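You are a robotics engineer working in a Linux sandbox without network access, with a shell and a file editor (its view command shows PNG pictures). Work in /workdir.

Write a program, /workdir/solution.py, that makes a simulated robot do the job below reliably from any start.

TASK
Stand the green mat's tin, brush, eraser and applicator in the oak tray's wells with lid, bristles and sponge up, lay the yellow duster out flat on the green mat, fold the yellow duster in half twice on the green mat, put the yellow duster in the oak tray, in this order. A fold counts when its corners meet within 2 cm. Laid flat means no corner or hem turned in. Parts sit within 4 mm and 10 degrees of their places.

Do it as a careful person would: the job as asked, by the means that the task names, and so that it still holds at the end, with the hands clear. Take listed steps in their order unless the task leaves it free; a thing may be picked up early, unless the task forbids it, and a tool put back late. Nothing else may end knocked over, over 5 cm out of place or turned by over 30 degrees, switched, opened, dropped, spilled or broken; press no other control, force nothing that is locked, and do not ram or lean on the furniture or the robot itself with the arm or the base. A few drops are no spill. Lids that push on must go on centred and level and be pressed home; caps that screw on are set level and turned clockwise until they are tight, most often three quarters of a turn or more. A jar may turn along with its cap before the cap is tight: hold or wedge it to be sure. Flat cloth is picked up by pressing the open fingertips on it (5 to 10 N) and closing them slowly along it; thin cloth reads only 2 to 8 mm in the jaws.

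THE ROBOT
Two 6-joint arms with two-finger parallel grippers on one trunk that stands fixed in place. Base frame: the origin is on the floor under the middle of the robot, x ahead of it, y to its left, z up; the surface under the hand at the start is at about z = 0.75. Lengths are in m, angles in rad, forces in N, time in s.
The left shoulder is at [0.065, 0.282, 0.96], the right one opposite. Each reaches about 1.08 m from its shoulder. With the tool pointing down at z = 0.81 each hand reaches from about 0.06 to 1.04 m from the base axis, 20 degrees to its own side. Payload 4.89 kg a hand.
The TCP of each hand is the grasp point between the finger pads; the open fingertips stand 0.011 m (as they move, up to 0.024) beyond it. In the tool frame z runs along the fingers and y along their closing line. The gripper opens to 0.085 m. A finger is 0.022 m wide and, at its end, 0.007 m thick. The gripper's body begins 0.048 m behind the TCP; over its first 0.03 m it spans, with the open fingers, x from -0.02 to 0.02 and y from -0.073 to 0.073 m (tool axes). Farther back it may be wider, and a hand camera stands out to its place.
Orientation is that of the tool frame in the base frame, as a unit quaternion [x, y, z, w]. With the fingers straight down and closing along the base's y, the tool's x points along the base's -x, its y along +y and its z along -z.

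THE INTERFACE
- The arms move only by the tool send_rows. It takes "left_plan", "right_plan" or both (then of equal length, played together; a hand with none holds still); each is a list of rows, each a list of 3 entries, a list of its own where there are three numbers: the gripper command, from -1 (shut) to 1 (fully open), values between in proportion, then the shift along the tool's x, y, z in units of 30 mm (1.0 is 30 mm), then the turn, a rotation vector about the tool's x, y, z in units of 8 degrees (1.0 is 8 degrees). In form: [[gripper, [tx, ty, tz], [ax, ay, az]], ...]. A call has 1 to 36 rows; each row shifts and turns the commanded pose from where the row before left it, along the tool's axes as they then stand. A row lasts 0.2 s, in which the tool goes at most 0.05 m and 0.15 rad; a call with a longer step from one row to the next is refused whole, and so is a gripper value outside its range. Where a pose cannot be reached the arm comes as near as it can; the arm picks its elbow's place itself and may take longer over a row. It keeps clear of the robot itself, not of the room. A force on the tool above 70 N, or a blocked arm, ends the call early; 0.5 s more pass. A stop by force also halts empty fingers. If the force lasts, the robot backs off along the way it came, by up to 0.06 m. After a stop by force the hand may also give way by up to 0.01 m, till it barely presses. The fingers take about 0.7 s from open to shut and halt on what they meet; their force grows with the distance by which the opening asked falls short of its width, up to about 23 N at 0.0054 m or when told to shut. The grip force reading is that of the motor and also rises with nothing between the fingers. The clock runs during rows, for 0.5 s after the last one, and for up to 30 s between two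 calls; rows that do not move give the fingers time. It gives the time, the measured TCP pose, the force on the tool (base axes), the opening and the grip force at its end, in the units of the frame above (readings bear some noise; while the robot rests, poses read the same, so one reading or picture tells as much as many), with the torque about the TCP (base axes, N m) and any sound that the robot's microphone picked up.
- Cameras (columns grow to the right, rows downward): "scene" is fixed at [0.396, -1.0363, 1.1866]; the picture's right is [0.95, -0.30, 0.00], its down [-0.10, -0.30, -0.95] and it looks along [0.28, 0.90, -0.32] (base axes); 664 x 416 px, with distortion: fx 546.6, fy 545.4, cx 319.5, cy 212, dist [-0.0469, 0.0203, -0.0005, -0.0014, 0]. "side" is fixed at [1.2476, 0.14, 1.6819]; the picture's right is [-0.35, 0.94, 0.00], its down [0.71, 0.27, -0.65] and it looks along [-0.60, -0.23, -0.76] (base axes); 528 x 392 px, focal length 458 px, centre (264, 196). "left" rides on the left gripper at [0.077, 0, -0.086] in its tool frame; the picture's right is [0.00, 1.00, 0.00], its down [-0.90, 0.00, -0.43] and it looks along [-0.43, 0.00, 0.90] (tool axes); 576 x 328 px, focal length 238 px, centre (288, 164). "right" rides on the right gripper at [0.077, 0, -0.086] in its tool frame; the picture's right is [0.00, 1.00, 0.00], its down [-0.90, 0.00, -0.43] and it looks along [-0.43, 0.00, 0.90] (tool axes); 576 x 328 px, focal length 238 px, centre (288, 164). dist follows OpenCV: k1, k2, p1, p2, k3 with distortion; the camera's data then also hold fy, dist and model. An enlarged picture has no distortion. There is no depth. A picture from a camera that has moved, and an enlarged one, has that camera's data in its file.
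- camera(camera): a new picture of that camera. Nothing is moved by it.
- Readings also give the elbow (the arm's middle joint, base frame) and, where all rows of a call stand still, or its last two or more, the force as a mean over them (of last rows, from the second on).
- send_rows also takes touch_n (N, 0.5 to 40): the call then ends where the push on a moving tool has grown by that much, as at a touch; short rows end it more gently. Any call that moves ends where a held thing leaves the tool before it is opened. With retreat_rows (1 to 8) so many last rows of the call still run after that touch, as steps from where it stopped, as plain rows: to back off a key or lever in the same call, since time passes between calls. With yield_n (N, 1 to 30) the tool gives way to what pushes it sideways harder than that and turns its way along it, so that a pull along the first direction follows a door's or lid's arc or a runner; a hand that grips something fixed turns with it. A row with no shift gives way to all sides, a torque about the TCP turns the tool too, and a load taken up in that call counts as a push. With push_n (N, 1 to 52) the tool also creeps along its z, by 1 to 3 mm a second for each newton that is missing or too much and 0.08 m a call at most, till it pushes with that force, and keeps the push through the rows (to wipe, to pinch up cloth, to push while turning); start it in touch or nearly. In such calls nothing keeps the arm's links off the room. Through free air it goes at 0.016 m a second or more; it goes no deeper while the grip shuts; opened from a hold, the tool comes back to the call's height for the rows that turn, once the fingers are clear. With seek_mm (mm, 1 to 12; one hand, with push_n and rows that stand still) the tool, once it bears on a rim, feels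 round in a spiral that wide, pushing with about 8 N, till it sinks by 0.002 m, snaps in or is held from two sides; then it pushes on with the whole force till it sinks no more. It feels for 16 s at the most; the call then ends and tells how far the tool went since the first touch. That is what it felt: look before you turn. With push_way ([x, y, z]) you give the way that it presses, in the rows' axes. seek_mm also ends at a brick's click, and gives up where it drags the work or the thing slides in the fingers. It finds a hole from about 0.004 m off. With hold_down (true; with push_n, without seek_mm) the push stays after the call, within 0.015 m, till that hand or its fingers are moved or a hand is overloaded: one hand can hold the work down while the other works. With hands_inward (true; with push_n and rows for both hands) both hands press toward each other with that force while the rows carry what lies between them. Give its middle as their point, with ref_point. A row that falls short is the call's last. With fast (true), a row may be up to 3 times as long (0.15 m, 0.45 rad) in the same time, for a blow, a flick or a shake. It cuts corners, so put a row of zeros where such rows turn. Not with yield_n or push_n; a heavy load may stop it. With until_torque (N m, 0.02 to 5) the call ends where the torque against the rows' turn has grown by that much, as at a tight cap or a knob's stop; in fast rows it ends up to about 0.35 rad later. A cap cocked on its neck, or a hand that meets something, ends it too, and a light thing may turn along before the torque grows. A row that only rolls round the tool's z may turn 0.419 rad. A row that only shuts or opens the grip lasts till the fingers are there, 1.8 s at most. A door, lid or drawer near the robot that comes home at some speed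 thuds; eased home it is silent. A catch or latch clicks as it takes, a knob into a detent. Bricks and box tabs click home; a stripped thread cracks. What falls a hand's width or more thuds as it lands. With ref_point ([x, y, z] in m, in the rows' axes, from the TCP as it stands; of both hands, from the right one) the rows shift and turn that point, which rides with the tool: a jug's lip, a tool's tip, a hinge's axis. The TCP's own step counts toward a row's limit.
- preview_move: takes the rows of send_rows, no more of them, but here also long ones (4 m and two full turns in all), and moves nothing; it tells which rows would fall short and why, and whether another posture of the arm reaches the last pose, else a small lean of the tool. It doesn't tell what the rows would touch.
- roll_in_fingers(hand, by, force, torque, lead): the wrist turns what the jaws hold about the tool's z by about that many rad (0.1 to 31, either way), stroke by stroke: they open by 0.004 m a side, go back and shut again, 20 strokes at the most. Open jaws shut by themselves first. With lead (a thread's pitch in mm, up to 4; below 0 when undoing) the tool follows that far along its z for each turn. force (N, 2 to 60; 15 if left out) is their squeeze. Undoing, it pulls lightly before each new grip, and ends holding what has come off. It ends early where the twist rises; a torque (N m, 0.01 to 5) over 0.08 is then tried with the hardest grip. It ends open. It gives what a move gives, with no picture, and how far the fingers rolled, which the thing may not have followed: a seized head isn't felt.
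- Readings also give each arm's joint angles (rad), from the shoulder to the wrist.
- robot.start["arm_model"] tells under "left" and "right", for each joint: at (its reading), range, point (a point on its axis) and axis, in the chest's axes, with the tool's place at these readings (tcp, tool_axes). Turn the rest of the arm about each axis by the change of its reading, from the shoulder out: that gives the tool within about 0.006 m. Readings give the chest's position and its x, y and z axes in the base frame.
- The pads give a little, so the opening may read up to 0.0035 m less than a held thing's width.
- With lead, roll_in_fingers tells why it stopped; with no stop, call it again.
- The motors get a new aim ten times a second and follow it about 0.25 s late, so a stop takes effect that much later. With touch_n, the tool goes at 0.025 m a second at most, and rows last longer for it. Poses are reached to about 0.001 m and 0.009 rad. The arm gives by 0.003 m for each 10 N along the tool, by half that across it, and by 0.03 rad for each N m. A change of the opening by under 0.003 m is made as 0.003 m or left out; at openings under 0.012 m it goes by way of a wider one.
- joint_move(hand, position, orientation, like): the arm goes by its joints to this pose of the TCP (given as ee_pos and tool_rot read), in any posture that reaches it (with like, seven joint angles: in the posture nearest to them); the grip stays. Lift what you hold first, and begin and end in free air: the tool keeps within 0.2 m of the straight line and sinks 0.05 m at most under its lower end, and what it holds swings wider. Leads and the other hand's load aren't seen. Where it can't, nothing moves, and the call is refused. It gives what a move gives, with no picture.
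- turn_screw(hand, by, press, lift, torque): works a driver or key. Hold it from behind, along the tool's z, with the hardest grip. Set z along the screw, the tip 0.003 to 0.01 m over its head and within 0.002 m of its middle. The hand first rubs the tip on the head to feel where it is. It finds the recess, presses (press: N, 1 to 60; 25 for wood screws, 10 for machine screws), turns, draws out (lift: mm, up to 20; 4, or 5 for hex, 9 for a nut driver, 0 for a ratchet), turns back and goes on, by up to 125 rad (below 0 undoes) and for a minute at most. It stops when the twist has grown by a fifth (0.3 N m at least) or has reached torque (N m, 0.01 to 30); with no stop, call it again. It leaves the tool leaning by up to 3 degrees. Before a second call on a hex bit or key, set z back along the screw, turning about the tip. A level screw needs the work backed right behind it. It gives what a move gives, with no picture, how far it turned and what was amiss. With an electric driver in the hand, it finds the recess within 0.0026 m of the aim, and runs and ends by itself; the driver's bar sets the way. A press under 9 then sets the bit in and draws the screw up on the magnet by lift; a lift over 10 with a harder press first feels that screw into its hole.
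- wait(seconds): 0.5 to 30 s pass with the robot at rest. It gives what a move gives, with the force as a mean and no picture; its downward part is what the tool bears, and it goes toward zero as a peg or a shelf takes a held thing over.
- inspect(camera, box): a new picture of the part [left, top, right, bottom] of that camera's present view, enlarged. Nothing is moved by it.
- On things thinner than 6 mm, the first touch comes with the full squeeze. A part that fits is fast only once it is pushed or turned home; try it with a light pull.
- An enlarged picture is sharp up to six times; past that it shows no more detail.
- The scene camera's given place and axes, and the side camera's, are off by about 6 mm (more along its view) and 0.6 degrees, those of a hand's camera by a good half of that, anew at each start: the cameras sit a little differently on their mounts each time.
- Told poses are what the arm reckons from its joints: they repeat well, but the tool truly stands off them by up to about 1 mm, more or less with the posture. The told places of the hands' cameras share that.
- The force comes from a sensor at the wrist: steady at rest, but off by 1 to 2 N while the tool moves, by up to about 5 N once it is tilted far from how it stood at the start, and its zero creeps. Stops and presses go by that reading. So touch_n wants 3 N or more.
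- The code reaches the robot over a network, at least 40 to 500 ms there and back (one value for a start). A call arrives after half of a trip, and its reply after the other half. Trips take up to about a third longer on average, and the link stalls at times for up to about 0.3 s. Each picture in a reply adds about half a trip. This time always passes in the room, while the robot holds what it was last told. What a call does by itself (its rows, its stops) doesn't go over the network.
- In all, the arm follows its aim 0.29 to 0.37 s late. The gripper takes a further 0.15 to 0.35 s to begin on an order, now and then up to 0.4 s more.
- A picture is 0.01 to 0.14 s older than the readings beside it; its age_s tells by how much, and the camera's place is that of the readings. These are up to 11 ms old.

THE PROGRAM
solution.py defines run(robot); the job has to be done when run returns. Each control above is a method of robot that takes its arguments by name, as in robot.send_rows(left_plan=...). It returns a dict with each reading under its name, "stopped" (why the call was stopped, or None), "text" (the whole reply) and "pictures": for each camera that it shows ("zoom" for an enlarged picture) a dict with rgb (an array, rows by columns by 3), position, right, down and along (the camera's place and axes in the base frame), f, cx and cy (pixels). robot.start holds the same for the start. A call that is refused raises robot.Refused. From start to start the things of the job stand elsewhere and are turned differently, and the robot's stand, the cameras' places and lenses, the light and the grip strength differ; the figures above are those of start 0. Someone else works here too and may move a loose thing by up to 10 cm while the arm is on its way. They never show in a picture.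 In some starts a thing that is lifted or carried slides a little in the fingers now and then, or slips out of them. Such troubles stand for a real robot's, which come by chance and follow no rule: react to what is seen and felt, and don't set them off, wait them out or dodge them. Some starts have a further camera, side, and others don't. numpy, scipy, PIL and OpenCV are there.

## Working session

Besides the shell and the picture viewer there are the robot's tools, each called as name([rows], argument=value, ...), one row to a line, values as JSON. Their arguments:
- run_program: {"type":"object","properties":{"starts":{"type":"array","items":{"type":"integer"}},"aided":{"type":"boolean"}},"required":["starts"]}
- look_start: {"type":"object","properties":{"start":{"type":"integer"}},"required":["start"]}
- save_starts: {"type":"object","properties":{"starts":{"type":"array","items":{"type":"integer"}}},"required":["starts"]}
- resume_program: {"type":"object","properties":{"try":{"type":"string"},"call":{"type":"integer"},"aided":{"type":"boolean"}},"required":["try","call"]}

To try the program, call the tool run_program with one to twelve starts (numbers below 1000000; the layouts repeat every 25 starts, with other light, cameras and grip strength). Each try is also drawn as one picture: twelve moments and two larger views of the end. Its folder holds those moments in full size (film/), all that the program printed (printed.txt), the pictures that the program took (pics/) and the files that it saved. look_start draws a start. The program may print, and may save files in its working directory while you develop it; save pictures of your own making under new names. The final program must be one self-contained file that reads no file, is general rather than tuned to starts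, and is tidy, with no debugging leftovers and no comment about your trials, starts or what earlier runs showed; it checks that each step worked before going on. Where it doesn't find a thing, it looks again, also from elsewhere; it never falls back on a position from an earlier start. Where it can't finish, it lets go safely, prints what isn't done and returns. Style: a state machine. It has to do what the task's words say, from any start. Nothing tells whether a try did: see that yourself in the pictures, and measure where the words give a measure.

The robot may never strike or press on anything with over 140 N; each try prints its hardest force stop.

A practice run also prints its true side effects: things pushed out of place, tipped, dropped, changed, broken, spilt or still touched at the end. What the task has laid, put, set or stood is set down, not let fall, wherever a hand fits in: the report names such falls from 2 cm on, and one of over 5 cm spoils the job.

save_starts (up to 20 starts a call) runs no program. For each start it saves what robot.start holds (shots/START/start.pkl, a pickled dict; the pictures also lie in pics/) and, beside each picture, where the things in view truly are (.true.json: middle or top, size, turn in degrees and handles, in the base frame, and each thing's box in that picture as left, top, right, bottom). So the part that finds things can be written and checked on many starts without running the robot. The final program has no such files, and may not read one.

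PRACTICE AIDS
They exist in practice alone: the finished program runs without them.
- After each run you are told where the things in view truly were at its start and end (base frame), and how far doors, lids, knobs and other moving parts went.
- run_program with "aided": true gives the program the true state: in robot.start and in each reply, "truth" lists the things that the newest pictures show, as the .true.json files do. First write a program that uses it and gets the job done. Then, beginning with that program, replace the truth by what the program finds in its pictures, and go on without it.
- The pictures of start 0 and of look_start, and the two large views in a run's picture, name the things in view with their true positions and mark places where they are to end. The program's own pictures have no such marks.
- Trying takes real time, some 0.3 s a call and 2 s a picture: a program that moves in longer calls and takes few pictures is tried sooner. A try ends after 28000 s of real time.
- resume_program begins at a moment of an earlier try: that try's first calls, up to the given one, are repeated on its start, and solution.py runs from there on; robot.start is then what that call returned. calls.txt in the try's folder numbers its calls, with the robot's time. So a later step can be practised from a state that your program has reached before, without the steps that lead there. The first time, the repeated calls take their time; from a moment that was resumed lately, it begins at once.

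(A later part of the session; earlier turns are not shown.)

View /tmp/m.png

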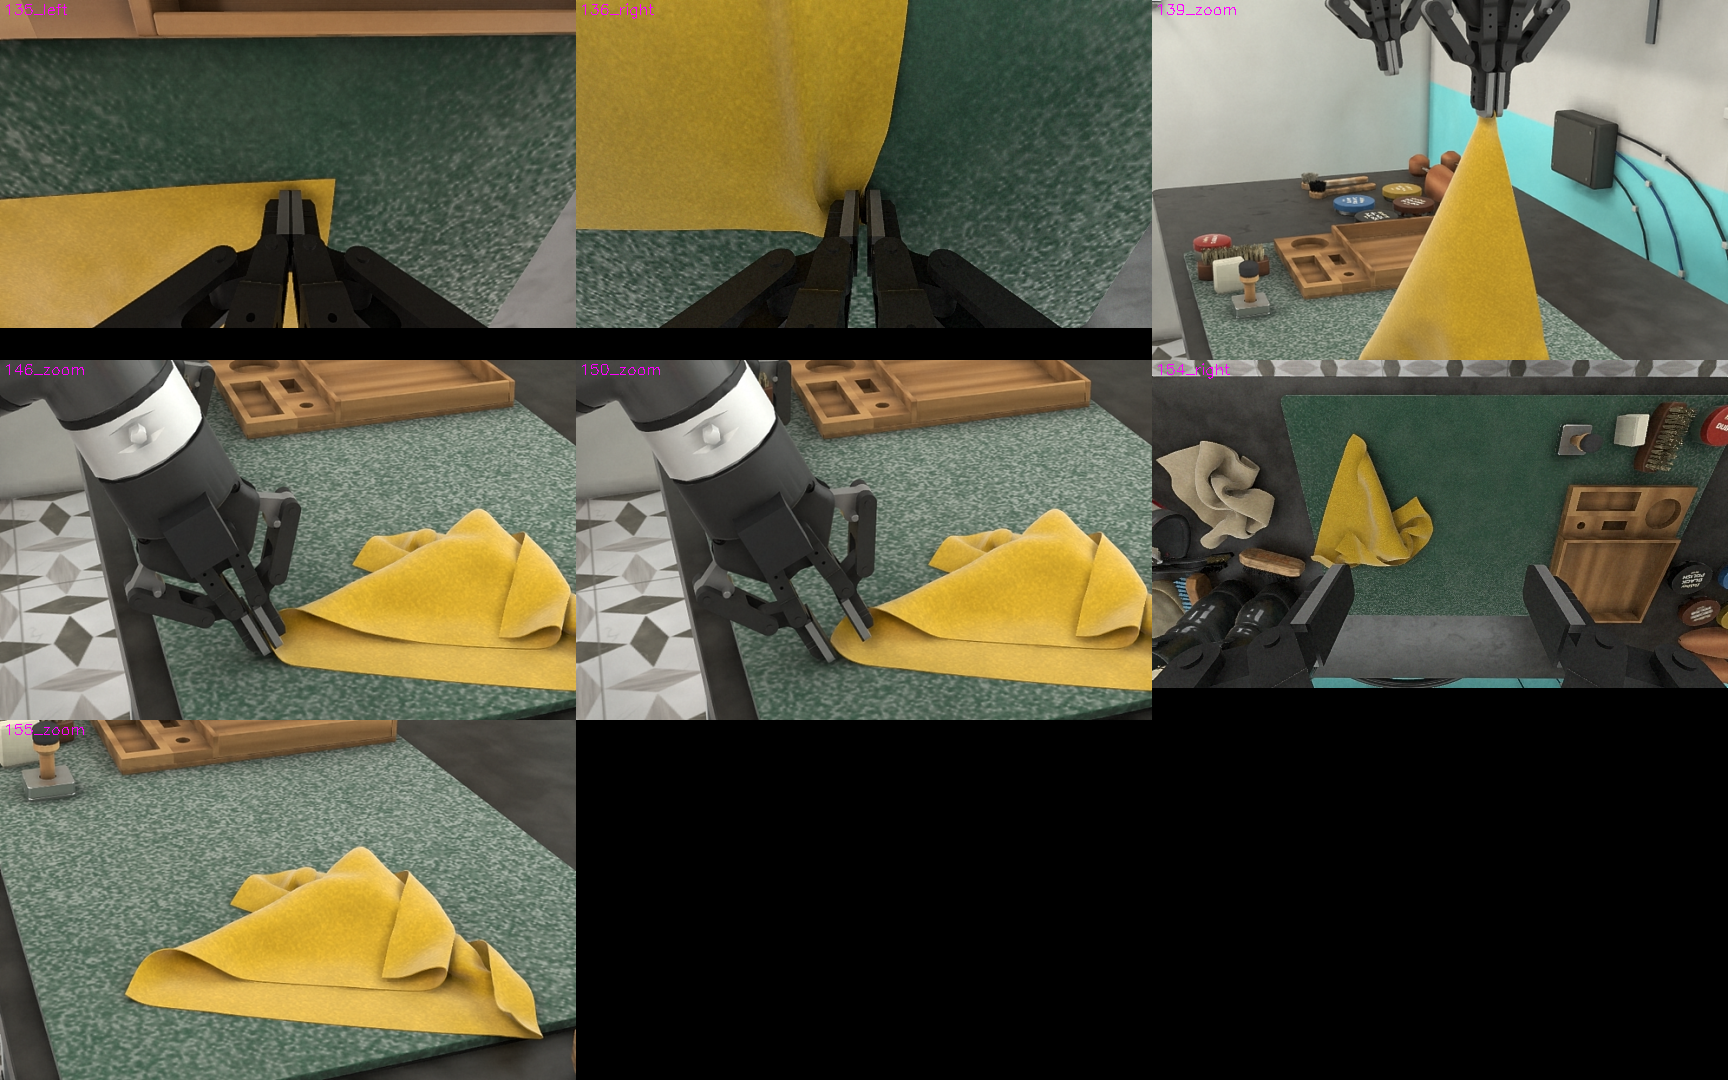

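```bash
cd /workdir; ls; ls dev runs; cat dev/p1_motion.py
```

```text
dev
pics
runs
shots
solution.py
start0
tools_show.py
dev:
__pycache__
base.py
cam.py
dbg.py
kin.py
mont.py
p1_motion.py
x.py

runs:
003_start0
004_start0
005_start0
006_start0
007_start0
008_start0
009_start0
010_start0
011_start0
012_start0
013_start0
014_start0
import math

import cv2
import numpy as np
from scipy import ndimage, optimize
from scipy.spatial.transform import Rotation

# ---------------------------------------------------------------- geometry

HANDS = ("left", "right")
OTHER = {"left": "right", "right": "left"}
SIDE = {"left": 1.0, "right": -1.0}
SHOULDER = {h: np.array([0.06, 0.42 * SIDE[h], 0.96]) for h in HANDS}
WRIST_OFFSET, WRIST_LINK, TOOL_LENGTH = 0.134, 0.100, 0.242
MAX_SPAN = 0.800            # shoulder to wrist, a little short of a straight elbow
MAX_ROLL = 2.95             # of the last joint
OPEN = 0.085
UP = np.array([0.0, 0.0, 1.0])
CAMERA_AT = np.array([0.077, 0.0, -0.086])
CAMERA_PITCH = 0.445        # between a hand camera's view and the fingers


def unit(v):
    v = np.asarray(v, float)
    return v / max(np.linalg.norm(v), 1e-12)


def heading(v):
    return math.atan2(v[1], v[0])


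def along(angle):
    return np.array([math.cos(angle), math.sin(angle)])


def across(v):
    return np.array([-v[1], v[0]])


def at(xy, z):
    return np.array([xy[0], xy[1], z])


def wrap(angle, period=2 * math.pi):
    return (angle + period / 2) % period - period / 2


def apart(a, b):
    return float(np.linalg.norm(np.asarray(a) - np.asarray(b)))


def turn(rotvec):
    return Rotation.from_rotvec(rotvec).as_matrix()


def tool(yaw=0.0, lean=(0.0, 0.0)):
    """Fingers down, camera behind the heading `yaw`, then the tips leant along `lean` (rad)."""
    return turn([lean[1], -lean[0], 0.0]) @ turn(UP * yaw) @ np.diag([-1.0, 1.0, -1.0])


def fingertip(gap):
    """How far the fingertips stand beyond the TCP at this opening."""
    return float(np.interp(gap, [0, 0.02, 0.04, 0.06, OPEN], [0.0239, 0.0241, 0.0222, 0.0187, 0.011]))


def posture(hand, p, rot):
    """Shoulder-to-wrist span, last joint's angle and distance from the wrist's singularity."""
    w = p - TOOL_LENGTH * rot[:, 2] - SHOULDER[hand]
    swing = heading(w) + SIDE[hand] * math.asin(min(1.0, WRIST_OFFSET / math.hypot(w[0], w[1])))
    ahead, normal = at(along(swing), 0), at(across(along(swing)), 0)
    link = np.cross(rot[:, 2], normal)
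    freedom = np.linalg.norm(link)
    elbow_side = w - WRIST_LINK * link / freedom
    roll = math.atan2(link @ rot[:, 1], -link @ rot[:, 0])
    return math.hypot(elbow_side @ ahead, elbow_side[2]), roll, freedom


def reachable(hand, p, rot):
    span, roll, freedom = posture(hand, p, rot)
    return 0.2 < span <= MAX_SPAN and abs(roll) <= MAX_ROLL and freedom > 0.3


def outward(hand, p):
    return unit((np.asarray(p)[:2] - SHOULDER[hand][:2]))


def reaching(hand, p, yaw, lean=(0.0, 0.0)):
    """The tool's axes for `yaw` and `lean`, leant outward as far as it takes to reach p."""
    for extra in np.arange(0.0, 1.5, 0.02):
        rot = tool(yaw, np.asarray(lean) + extra * outward(hand, p))
        if posture(hand, p, rot)[0] <= MAX_SPAN:
            break
    return rot


def segment(hand, start, goal, step, rows=None):
    """Poses on the straight way between two poses, rolling the way that the last joint allows."""
    (p, rot), (q, end) = start, goal
    axis = np.cross(rot[:, 2], end[:, 2])
    swing = unit(axis) * math.atan2(np.linalg.norm(axis), rot[:, 2] @ end[:, 2])
    rest = (turn(swing) @ rot).T @ end
    twist = math.atan2(rest[1, 0], rest[0, 0])
    rolled = posture(hand, q, end)[1] - posture(hand, p, rot)[1]
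    twist += 2 * math.pi * round((rolled - twist) / (2 * math.pi))
    angle = math.hypot(np.linalg.norm(swing), twist)
    n = rows or max(1, math.ceil(apart(p, q) / step), math.ceil(angle / 0.14))
    return [(p + (q - p) * k / n, turn(swing * k / n) @ rot @ turn(UP * twist * k / n))
            for k in range(1, n + 1)]


# ---------------------------------------------------------------- the robot

class Setback(Exception):
    """A step did not turn out as planned."""


class Rig:
    """Absolute moves and pictures on top of the robot's relative rows."""

    def __init__(self, robot):
        self.robot = robot
        self.reply = robot.start
        self.aim = {h: self.pose(h) for h in HANDS}
        self.asked = {h: min(OPEN, self.gap(h)) for h in HANDS}

    def pose(self, hand):
        return (np.array(self.reply[hand + "_ee_pos"], float),
                Rotation.from_quat(self.reply[hand + "_tool_rot"]).as_matrix())

    def gap(self, hand):
        return float(self.reply[hand + "_finger_gap"])

    def force(self, hand):
        return np.array(self.reply[hand + "_wrist_force"], float)

    def play(self, paths, gaps=None, **options):
        """Run lists of poses (and openings), one row each; returns why it stopped, or None."""
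        count = max(len(path) for path in paths.values())
        for first in range(0, count, 36):
            plans = {}
            for hand, path in paths.items():
                plans[hand + "_plan"] = plan = []
                for k in range(first, min(first + 36, count)):
                    (p, rot), (q, end) = self.aim[hand], path[min(k, len(path) - 1)]
                    if gaps and hand in gaps:
                        self.asked[hand] = gaps[hand][min(k, len(gaps[hand]) - 1)]
                    plan.append([float(np.clip(2 * self.asked[hand] / OPEN - 1, -1, 1)),
                                 (rot.T @ (q - p) / 0.03).tolist(),
                                 (Rotation.from_matrix(rot.T @ end).as_rotvec() / math.radians(8)).tolist()])
                    self.aim[hand] = (q, end)
            self.reply = self.robot.send_rows(**plans, **options)
            stopped = self.reply["stopped"]
            for hand in paths:
                if stopped or options or apart(self.aim[hand][0], self.pose(hand)[0]) > 0.006:
                    self.aim[hand] = self.pose(hand)
            if stopped:
                return stopped
        return None

    def route(self, ways, step=0.045):
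        """Rows through each hand's list of poses; the hands pass their poses together."""
        paths = {hand: [] for hand in ways}
        for k in range(max(len(poses) for poses in ways.values())):
            legs = {hand: (paths[hand][-1] if paths[hand] else self.aim[hand], poses[min(k, len(poses) - 1)])
                    for hand, poses in ways.items()}
            rows = max(len(segment(hand, *leg, step)) for hand, leg in legs.items())
            for hand, leg in legs.items():
                paths[hand] += segment(hand, *leg, step, rows)
        return paths

    def go(self, hand, *poses, step=0.045, gap=None, **options):
        return self.play(self.route({hand: poses}, step), None if gap is None else {hand: [gap]}, **options)

    def fingers(self, hands, gaps):
        return self.play({h: [self.aim[h]] * len(gaps) for h in hands}, {h: gaps for h in hands})
```

```bash
cd /workdir; cat dev/x.py dev/dbg.py dev/cam.py dev/mont.py; cat solution.py
```

```text
import sys, os, time
from p1_motion import *
from dbg import *
MAT=0.759
P=lambda h,x,y,z,yaw=0,lean=(0,0):(np.array([x,y,z]),reaching(h,np.array([x,y,z]),yaw,lean))
def near_yaw(h,g,yaw):
    a=heading(outward(h,g)); return a+wrap(yaw-a,math.pi)
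def pinch(r,grips,gap=0.035,push=7,n=4,z=MAT):
    """grips: hand->(xy,yaw)"""
    r.play(r.route({h:[P(h,*g,0.83,y)] for h,(g,y) in grips.items()}),{h:[gap] for h in grips})
    r.play(r.route({h:[P(h,*g,z+fingertip(gap)+0.001,y)] for h,(g,y) in grips.items()},0.015))
    for h in grips:
        gaps=[gap]*2+list(np.linspace(gap,0,n+1)[1:])
        r.play({h:[r.aim[h]]*len(gaps)},{h:gaps},push_n=push); print('pinch',h,r.force(h),r.pose(h)[0],r.gap(h))
def arch(h,a,b,yaw,peak,z0,z1,n=20,lean=(0,0)):
    out=[]
    for k in range(1,n+1):
        t=k/n; s=(1-math.cos(math.pi*t))/2*0.5+t*0.5
        xy=a+(b-a)*s; z=z0+(z1-z0)*s+peak*math.sin(math.pi*s)**0.9
        out.append(P(h,*xy,z,yaw,np.array(lean)*s))
    return out
def park(r,look=(0.62,-0.33,1.08)):
    r.play(r.route({h:[(r.aim[h][0]*[1,1,0]+[0,0,max(0.86,r.aim[h][0][2])],r.aim[h][1])] for h in HANDS}))
    r.play(r.route({'left':[P('left',0.5,0.1,1.0)],'right':[P('right',*look)]}),{h:[OPEN] for h in HANDS})
def pinch2(r,grips,gap=0.04,bite=0.028,push=7,n=3,z=MAT,side=0.012):
    """grips: hand->(point on hem, inward dir). inner finger pad face at `bite` inside hem; stays still."""
    Y={}; S={}
    for h,(e,d) in grips.items():
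        Y[h]=near_yaw(h,e,heading(d)-math.pi/2); S[h]=e+d*bite
    r.play(r.route({h:[P(h,*(S[h]-grips[h][1]*gap/2),0.82,Y[h])] for h in grips}),{h:[gap] for h in grips})
    r.play(r.route({h:[P(h,*(S[h]-grips[h][1]*gap/2),z+fingertip(gap)+0.001,Y[h])] for h in grips},0.015))
    for h in grips:
        r.play({h:[r.aim[h]]*2},push_n=push)
        gaps=list(np.linspace(gap,0,n+1)[1:])+[0]*3
        p,R=r.aim[h]
        r.play({h:[(p+at(grips[h][1],0)*(gap-g)/2,R) for g in gaps]},{h:gaps},push_n=push); print('pinch',h,r.force(h),r.pose(h)[0],S[h],r.gap(h))
    return S,Y
def sides(C): print('   sides',[round(apart(C[i],C[i-1]),3) for i in range(4)],'diag %.3f %.3f'%(apart(C[0],C[2]),apart(C[1],C[3])))
def aimcam(h,target,dist,az,el):
    a=at(along(az)*math.cos(el),-math.sin(el)); right=at(across(along(az)),0)*-1
    for sgn in (-1,1):
        y=right*sgn; dn=np.cross(a,y)
        z=a*math.cos(CAMERA_PITCH)-dn*math.sin(CAMERA_PITCH); x=np.cross(y,z); R=np.column_stack([x,y,z])
        p=np.array(target)-a*dist-R@CAMERA_AT
        if reachable(h,p,R): return p,R
import json, time, numpy as np, cv2, os
class Spy:
    """logs calls"""
    def __init__(s,robot):
        s._r=robot; s.start=robot.start; s.Refused=robot.Refused; s.n=0; s.f=open('log.txt','w'); s.truth={}; s.t0=time.time(); s._note(robot.start); s.time=robot.start.get('time',0)
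    def _note(s,r):
        for t in r.get('truth',[]) or []:
            if 'centre' in t: s.truth[t['name']]=t
        s.time=r.get('time',getattr(s,'time',0))
    def __getattr__(s,name):
        fn=getattr(s._r,name)
        def call(**kw):
            s.n+=1; t=time.time()
            r=fn(**kw); s._note(r)
            short={k:(len(v) if k.endswith('_plan') else v) for k,v in kw.items()}
            keys=[k for k in r if k not in('text','truth','pictures') and not any(x in k for x in('elbow','chest','allow','torque','tool_rot','angles'))]
            s.f.write(f'{s.n} {name} {short} real={time.time()-t:.1f} '+' '.join(f'{k}={r[k]}' for k in keys)+'\n'); s.f.flush()
            return r
        return call
    def thing(s,name):
        return next(t for n,t in s.truth.items() if name in n)
def cl(rig,tag,cam='side'):
    r=rig.robot.camera(camera=cam); t=rig.robot.thing('duster')
    print('%s [call %d t=%.0f]'%(tag,rig.robot.n,rig.robot.time), t['own_corners'],t['lies_open'],t['top_z'],'gaps',rig.gap('left'),rig.gap('right'))
    return np.array(t['own_corners'])
import numpy as np, json, cv2
def project(c,P):
    P=np.atleast_2d(np.array(P,float))-np.array(c['position'])
    z=P@np.array(c['along']); x=P@np.array(c['right'])/z; y=P@np.array(c['down'])/z
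    if 'dist' in c and c['dist'] is not None:
        k1,k2,p1,p2,k3=c['dist']; r=x*x+y*y; g=1+k1*r+k2*r*r+k3*r**3
        x,y=x*g+2*p1*x*y+p2*(r+2*x*x), y*g+p1*(r+2*y*y)+2*p2*x*y
    return np.stack([c['cx']+c['f']*x,c['cy']+c.get('fy',c['f'])*y],1)
def load(f):
    c=json.load(open(f[:-4]+'.json')); c['rgb']=cv2.imread(f)[:,:,::-1].copy()
    for k in('position','right','down','along'): c[k]=np.array(c[k])
    return c
def ortho(c,x0,x1,y0,y1,z,res):
    xs=np.arange(x0,x1,res); ys=np.arange(y0,y1,res)
    X,Y=np.meshgrid(xs,ys,indexing='ij')
    uv=project(c,np.stack([X.ravel(),Y.ravel(),np.full(X.size,z)],1)).astype(np.float32)-0.5
    return cv2.remap(c['rgb'],uv[:,0].reshape(X.shape),uv[:,1].reshape(X.shape),cv2.INTER_CUBIC)
import sys, cv2, numpy as np, os
def mont(files,out,cols=3,w=None):
    ims=[]
    for f in files:
        im=cv2.imread(f) if isinstance(f,str) else f
        if w: im=cv2.resize(im,(w,int(im.shape[0]*w/im.shape[1])),interpolation=cv2.INTER_AREA if w<im.shape[1] else cv2.INTER_CUBIC)
        if isinstance(f,str): cv2.putText(im,os.path.basename(f)[:-4],(3,14),0,0.5,(255,0,255),1)
        ims.append(im)
    H=max(i.shape[0] for i in ims); W=max(i.shape[1] for i in ims)
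    rows=(len(ims)+cols-1)//cols
    M=np.zeros((rows*H,cols*W,3),np.uint8)
    for k,i in enumerate(ims): M[k//cols*H:k//cols*H+i.shape[0],k%cols*W:k%cols*W+i.shape[1]]=i
    cv2.imwrite(out,M)
if __name__=='__main__':
    mont(sys.argv[3:],'/tmp/m.png',int(sys.argv[1]),int(sys.argv[2]) or None)
import sys
sys.path.insert(0,'/workdir/dev')
from x import *
def run(robot):
    robot=Spy(robot); r=Rig(robot)
    C=cl(r,'flat','right')[:,:2]
    e=unit(C[3]-C[2]); d=across(e); d*=np.sign(d@(C[1]-C[2]))
    S,Y=pinch2(r,{'left':(C[2]+e*0.012,d),'right':(C[3]-e*0.012,d)},n=10,gap=0.034,bite=0.024); cl(r,'pinched','left'); cl(r,'pinched','right')
    def both(cs,half,lean=0):
        return {'left':[P('left',x,-0.30+half,z,-math.pi/2,(lean,0)) for x,z in cs],'right':[P('right',x,-0.30-half,z,np.sign(Y['right'])*math.pi/2,(lean,0)) for x,z in cs]}
    print(Y)
    r.play(r.route(both([(0.72,0.9),(0.70,1.09)],0.132),0.035)); C=cl(r,'hang'); sides(C); robot.inspect(camera='scene',box=[270,60,470,300])
    r.play(r.route(both([(0.82,1.09)],0.134),0.02)); C=cl(r,'hang'); sides(C); print(r.force('left'),r.force('right'))
    r.play(r.route(both([(0.81,1.045)],0.134),0.015))
    r.play(r.route(both([(0.60,0.83),(0.54,0.79)],0.134,0.45),0.015)); C=cl(r,'laid'); sides(C); robot.inspect(camera='scene',box=[200,220,400,400])
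    r.fingers(HANDS,[0.02]); cl(r,'open'); robot.inspect(camera='scene',box=[200,220,400,400])
    r.play(r.route(both([(0.49,0.81)],0.135,0.45),0.015))
    park(r,(0.58,-0.30,1.08)); C=cl(r,'flat','right'); sides(C); robot.inspect(camera='scene',box=[220,240,500,400])
```

View /workdir/start0/pics/000_side.png

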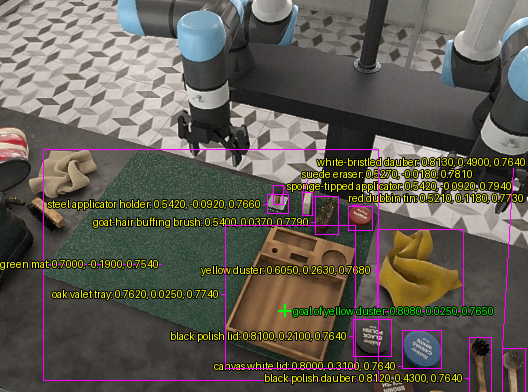

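View /workdir/start0/pics/000_left.png

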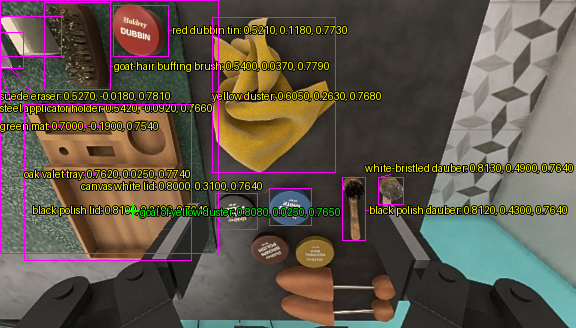

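```bash
cd /workdir; cat runs/014_start0/printed.txt; cat runs/012_start0/printed.txt; cat shots/0/pics/000_side.true.json 2>/dev/null | head -150; ls shots/0 shots/0/pics
```

```text
flat [call 1 t=148] [[0.518, -0.446, 0.769], [0.537, -0.163, 0.76], [0.779, -0.146, 0.76], [0.778, -0.439, 0.762]] 0.86 0.781 gaps 0.0848 0.0852
pinch left [ 3.5 -0.2  7.2] [ 0.7548 -0.159   0.7842] [ 0.75495918 -0.15791802] 0.0
pinch right [5.5 0.6 8.3] [ 0.7551 -0.4257  0.7841] [ 0.7540411  -0.42691816] 0.0044
pinched [call 8 t=162] [[0.514, -0.444, 0.77], [0.536, -0.163, 0.759], [0.779, -0.146, 0.76], [0.755, -0.428, 0.772]] 0.84 0.783 gaps 0.0 0.0044
pinched [call 9 t=162] [[0.514, -0.444, 0.77], [0.536, -0.163, 0.759], [0.779, -0.146, 0.76], [0.754, -0.428, 0.772]] 0.84 0.783 gaps 0.0 0.0044
{'left': -1.5742092828264345, 'right': -1.5742092828264345}
hang [call 11 t=165] [[0.75, -0.495, 0.796], [0.581, -0.28, 0.76], [0.721, -0.473, 0.805], [0.699, -0.435, 1.075]] 0.19 1.075 gaps 0.0 0.0016
   sides [0.29, 0.276, 0.243, 0.274] diag 0.037 0.370
hang [call 14 t=167] [[0.87, -0.461, 0.791], [0.635, -0.34, 0.76], [0.888, -0.413, 0.802], [0.819, -0.437, 1.075]] 0.24 1.075 gaps 0.0 0.0016
   sides [0.29, 0.266, 0.267, 0.283] diag 0.052 0.377
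[1.6 0.1 0.1] [ 0.  -0.4 -0.6]
laid [call 17 t=175] [[0.75, -0.545, 0.774], [0.638, -0.341, 0.76], [0.7, -0.466, 0.771], [0.544, -0.437, 0.777]] 0.39 0.804 gaps 0.0 0.0016
   sides [0.233, 0.233, 0.14, 0.159] diag 0.094 0.135
open [call 20 t=177] [[0.752, -0.545, 0.777], [0.638, -0.341, 0.76], [0.702, -0.469, 0.763], [0.536, -0.437, 0.772]] 0.39 0.803 gaps 0.02 0.0196
flat [call 25 t=183] [[0.752, -0.545, 0.777], [0.638, -0.341, 0.76], [0.702, -0.469, 0.763], [0.534, -0.435, 0.763]] 0.39 0.803 gaps 0.0852 0.0848
   sides [0.245, 0.234, 0.143, 0.171] diag 0.092 0.140
flat [call 1 t=114] [[0.493, -0.503, 0.778], [0.519, -0.235, 0.76], [0.777, -0.227, 0.76], [0.75, -0.504, 0.761]] 0.87 0.787 gaps 0.0852 0.0852
pinch left [-4.9 -0.2  7.2] [ 0.5451 -0.251   0.7842] [ 0.54571042 -0.24964765] 0.002
pinch right [0.3 0.1 1. ] [ 0.5219 -0.4931  0.7844] [ 0.5220279 -0.4937598] 0.002
pinched [call 8 t=129] [[0.508, -0.505, 0.772], [0.546, -0.239, 0.761], [0.777, -0.227, 0.76], [0.748, -0.506, 0.761]] 0.8 0.79 gaps 0.002 0.002
{'left': -1.6675085946989336, 'right': -1.6675085946989336}
hang [call 10 t=132] [[0.666, -0.439, 1.055], [0.681, -0.166, 1.042], [0.72, -0.15, 0.809], [0.689, -0.438, 0.794]] 0.12 1.072 gaps 0.002 0.002
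   sides [0.262, 0.274, 0.237, 0.29] diag 0.383 0.368
hang [call 12 t=134] [[0.785, -0.445, 1.056], [0.807, -0.166, 1.042], [0.841, -0.158, 0.811], [0.816, -0.438, 0.794]] 0.1 1.073 gaps 0.002 0.002
   sides [0.264, 0.28, 0.234, 0.282] diag 0.381 0.368
[ 0.3 -0.2  0.1] [ 0.7 -0.6 -0.4]
laid [call 15 t=141] [[0.529, -0.439, 0.774], [0.54, -0.16, 0.761], [0.779, -0.146, 0.76], [0.778, -0.439, 0.762]] 0.82 0.791 gaps 0.002 0.002
   sides [0.249, 0.28, 0.239, 0.293] diag 0.385 0.367
open [call 17 t=142] [[0.527, -0.444, 0.774], [0.539, -0.163, 0.761], [0.779, -0.146, 0.76], [0.778, -0.439, 0.762]] 0.84 0.788 gaps 0.02 0.02
flat [call 21 t=148] [[0.518, -0.446, 0.769], [0.537, -0.163, 0.76], [0.779, -0.146, 0.76], [0.778, -0.439, 0.762]] 0.86 0.781 gaps 0.0848 0.0852
   sides [0.26, 0.284, 0.243, 0.293] diag 0.398 0.366
{"time_s": 0.0, "things": [{"name": "red dubbin tin", "centre": [0.521, 0.118, 0.773], "size": [0.056, 0.056, 0.029], "yaw": 77.0, "tilt": 0, "foot_top_z": [0.759, 0.788], "box": [348, 206, 372, 230]}, {"name": "goat-hair buffing brush", "centre": [0.54, 0.037, 0.779], "size": [0.1, 0.033, 0.041], "yaw": -4.0, "tilt": 0, "foot_top_z": [0.759, 0.8], "box": [315, 196, 338, 234]}, {"name": "sponge-tipped applicator", "centre": [0.542, -0.092, 0.794], "size": [0.025, 0.025, 0.063], "yaw": -90.0, "tilt": 0, "foot_top_z": [0.763, 0.826], "box": [273, 185, 283, 204]}, {"name": "suede eraser", "centre": [0.527, -0.018, 0.781], "size": [0.04, 0.016, 0.045], "yaw": 10.0, "tilt": 0, "foot_top_z": [0.759, 0.804], "box": [302, 192, 312, 215]}, {"name": "yellow duster", "centre": [0.605, 0.263, 0.768], "corners": [[0.73, 0.256, 0.761], [0.612, 0.379, 0.751], [0.503, 0.282, 0.759], [0.673, 0.194, 0.766]], "top_z": 0.809, "own_corners": [[0.503, 0.282, 0.759], [0.525, 0.203,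 0.759], [0.692, 0.275, 0.751], [0.612, 0.379, 0.751]], "lies_open": 0.28, "box": [377, 229, 463, 311]}, {"name": "green mat", "top": [0.7, -0.31, 0.759], "size": [0.39, 0.42], "yaw": 180.0}, {"name": "oak tray", "top": [0.808, 0.025, 0.765], "size": [0.19, 0.184], "yaw": 180.0}, {"name": "green mat", "centre": [0.7, -0.19, 0.754], "size": [0.7, 0.44, 0.009], "yaw": -90.0, "tilt": 0, "foot_top_z": [0.75, 0.759], "box": [43, 149, 378, 380]}, {"name": "steel applicator holder", "centre": [0.542, -0.092, 0.766], "size": [0.044, 0.044, 0.015], "yaw": -90.0, "tilt": 0, "foot_top_z": [0.759, 0.774], "box": [267, 194, 288, 213]}, {"name": "canvas white lid", "centre": [0.8, 0.31, 0.764], "size": [0.076, 0.075, 0.011], "yaw": -105.0, "tilt": 0, "foot_top_z": [0.759, 0.77], "box": [402, 330, 441, 368]}, {"name": "canvas white tin", "centre": [0.8, 0.31, 0.758], "size": [0.07, 0.07, 0.016], "yaw": -105.0, "tilt": 0, "foot_top_z": [0.75, 0.766]}, {"name": "oak valet tray", "centre": [0.762, 0.025, 0.774], "size": [0.206, 0.292, 0.03], "yaw": -90.0, "tilt": 0, "foot_top_z": [0.759, 0.789], "box": [225, 225, 355, 368]}, {"name": "black polish lid", "centre": [0.81, 0.21, 0.764], "size": [0.076, 0.075, 0.011], "yaw": -80.0, "tilt": 0, "foot_top_z": [0.759, 0.77], "box": [353, 319, 391, 356]}, {"name": "black polish dauber", "centre": [0.812, 0.43, 0.764], "size": [0.143, 0.036, 0.029], "yaw": 10.0, "tilt": 0, "foot_top_z": [0.75, 0.779], "box": [469, 337, 491, 392]}, {"name": "black polish tin", "centre": [0.81, 0.21, 0.758], "size": [0.07, 0.07, 0.016], "yaw": -80.0, "tilt": 0, "foot_top_z": [0.75, 0.766]}, {"name": "white-bristled dauber", "centre": [0.813, 0.49, 0.764], "size": [0.143, 0.036, 0.029], "yaw": 5.0, "tilt": 0, "foot_top_z": [0.75, 0.779], "box": [502, 348, 525, 392]}]}shots/0:
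pics
start.pkl

shots/0/pics:
000_left.json
000_left.png
000_left.true.json
000_right.json
000_right.png
000_right.true.json
000_scene.json
000_scene.png
000_scene.true.json
000_side.json
000_side.png
000_side.true.json
```

```bash
cd /workdir; ls runs/011_start0/pics runs/012_start0/pics runs/013_start0/pics | grep png; cat runs/011_start0/printed.txt runs/013_start0/printed.txt; python3 dev/mont.py 3 576 $(ls runs/012_start0/pics/*.png | tail -9)
```

```text
085_right.png
086_right.png
093_side.png
095_right.png
098_right.png
106_side.png
108_side.png
109_scene.png
111_side.png
114_right.png
099_right.png
100_right.png
109_side.png
112_side.png
114_side.png
115_scene.png
117_side.png
120_side.png
124_right.png
125_right.png
127_right.png
129_zoom.png
131_zoom.png
134_zoom.png
136_zoom.png
137_zoom.png
138_zoom.png
tri [call 1 t=92] [[0.822, -0.182, 0.76], [0.528, -0.188, 0.76], [0.789, -0.217, 0.76], [0.809, -0.475, 0.76]] 0.56 0.788 gaps 0.0248 0.0248
pinch right [-0.7 -0.2  6.2] [ 0.8105 -0.193   0.7842] 0.0016
over [call 6 t=109] [[0.497, -0.506, 0.762], [0.519, -0.235, 0.76], [0.777, -0.227, 0.76], [0.749, -0.504, 0.761]] 0.87 0.787 gaps 0.0248 0.0016
open [call 8 t=111] [[0.502, -0.492, 0.764], [0.519, -0.235, 0.76], [0.777, -0.227, 0.76], [0.749, -0.504, 0.761]] 0.86 0.787 gaps 0.0248 0.0296
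flat [call 11 t=114] [[0.493, -0.503, 0.778], [0.519, -0.235, 0.76], [0.777, -0.227, 0.76], [0.75, -0.504, 0.761]] 0.87 0.787 gaps 0.0852 0.0852
[0.258, 0.27, 0.258, 0.278] 0.39642906048875887 0.3545743927584168
pinch left [-1.5 -0.8 10.6] [ 0.5293 -0.2473  0.7843] 0.008
pinch right [ 0.  -0.8  5.7] [ 0.5045 -0.4937  0.7845] 0.0016
pinched [call 16 t=135] [[0.5, -0.489, 0.76], [0.531, -0.244, 0.759], [0.777, -0.227, 0.76], [0.749, -0.505, 0.761]] 0.86 0.787 gaps 0.002 0.0016
over [call 18 t=140] [[0.737, -0.491, 0.762], [0.77, -0.248, 0.761], [0.78, -0.228, 0.76], [0.74, -0.511, 0.759]] 0.37 0.801 gaps 0.002 0.0016
open [call 21 t=142] [[0.751, -0.485, 0.782], [0.764, -0.239, 0.761], [0.78, -0.228, 0.759], [0.74, -0.511, 0.759]] 0.38 0.799 gaps 0.0304 0.0296
fold1 [call 24 t=147] [[0.752, -0.49, 0.786], [0.761, -0.241, 0.761], [0.78, -0.228, 0.76], [0.74, -0.511, 0.76]] 0.39 0.798 gaps 0.0852 0.0852
flat [call 1 t=148] [[0.518, -0.446, 0.769], [0.537, -0.163, 0.76], [0.779, -0.146, 0.76], [0.778, -0.439, 0.762]] 0.86 0.781 gaps 0.0848 0.0852
1 [ 0.37879526 -0.44        0.86376815] [ 0.93764649  0.         -0.34759037] (0.09455680324051263, 1.0113288835813818, np.float64(0.40073473159225154))
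-1 [ 0.42539707 -0.44        0.90902851] [ 0.32006332  0.         -0.94739615] (0.21943265564930967, -0.5283068305550405, np.float64(0.985808092559683))
1 [ 0.43222573 -0.55060947  0.86376815] [ 0.5828504   0.73448373 -0.34759037] (0.3154189223897889, 0.45997766377637767, np.float64(0.6409647449723922))
1 [ 0.43222573 -0.28060947  0.86376815] [ 0.5828504   0.73448373 -0.34759037] (0.09692165044399285, 1.2834852441242683, np.float64(0.36055059452822846))
-1 [ 0.46119388 -0.24410502  0.90902851] [ 0.19895455  0.25071421 -0.94739615] (0.29483300337803636, -0.9279633323420312, np.float64(0.9653310768048059))
1 [0.44250208 0.10915546 0.94443941] [ 0.26189767 -0.94338223 -0.20356716] (0.21221597616547597, -2.0495654948882054, np.float64(0.2280855958761161))
-1 [0.45301876 0.07127327 0.99615563] [ 0.12252689 -0.44135443 -0.88892825] (0.3904929646526357, 0.971020717776635, np.float64(0.9202170036403233))
```

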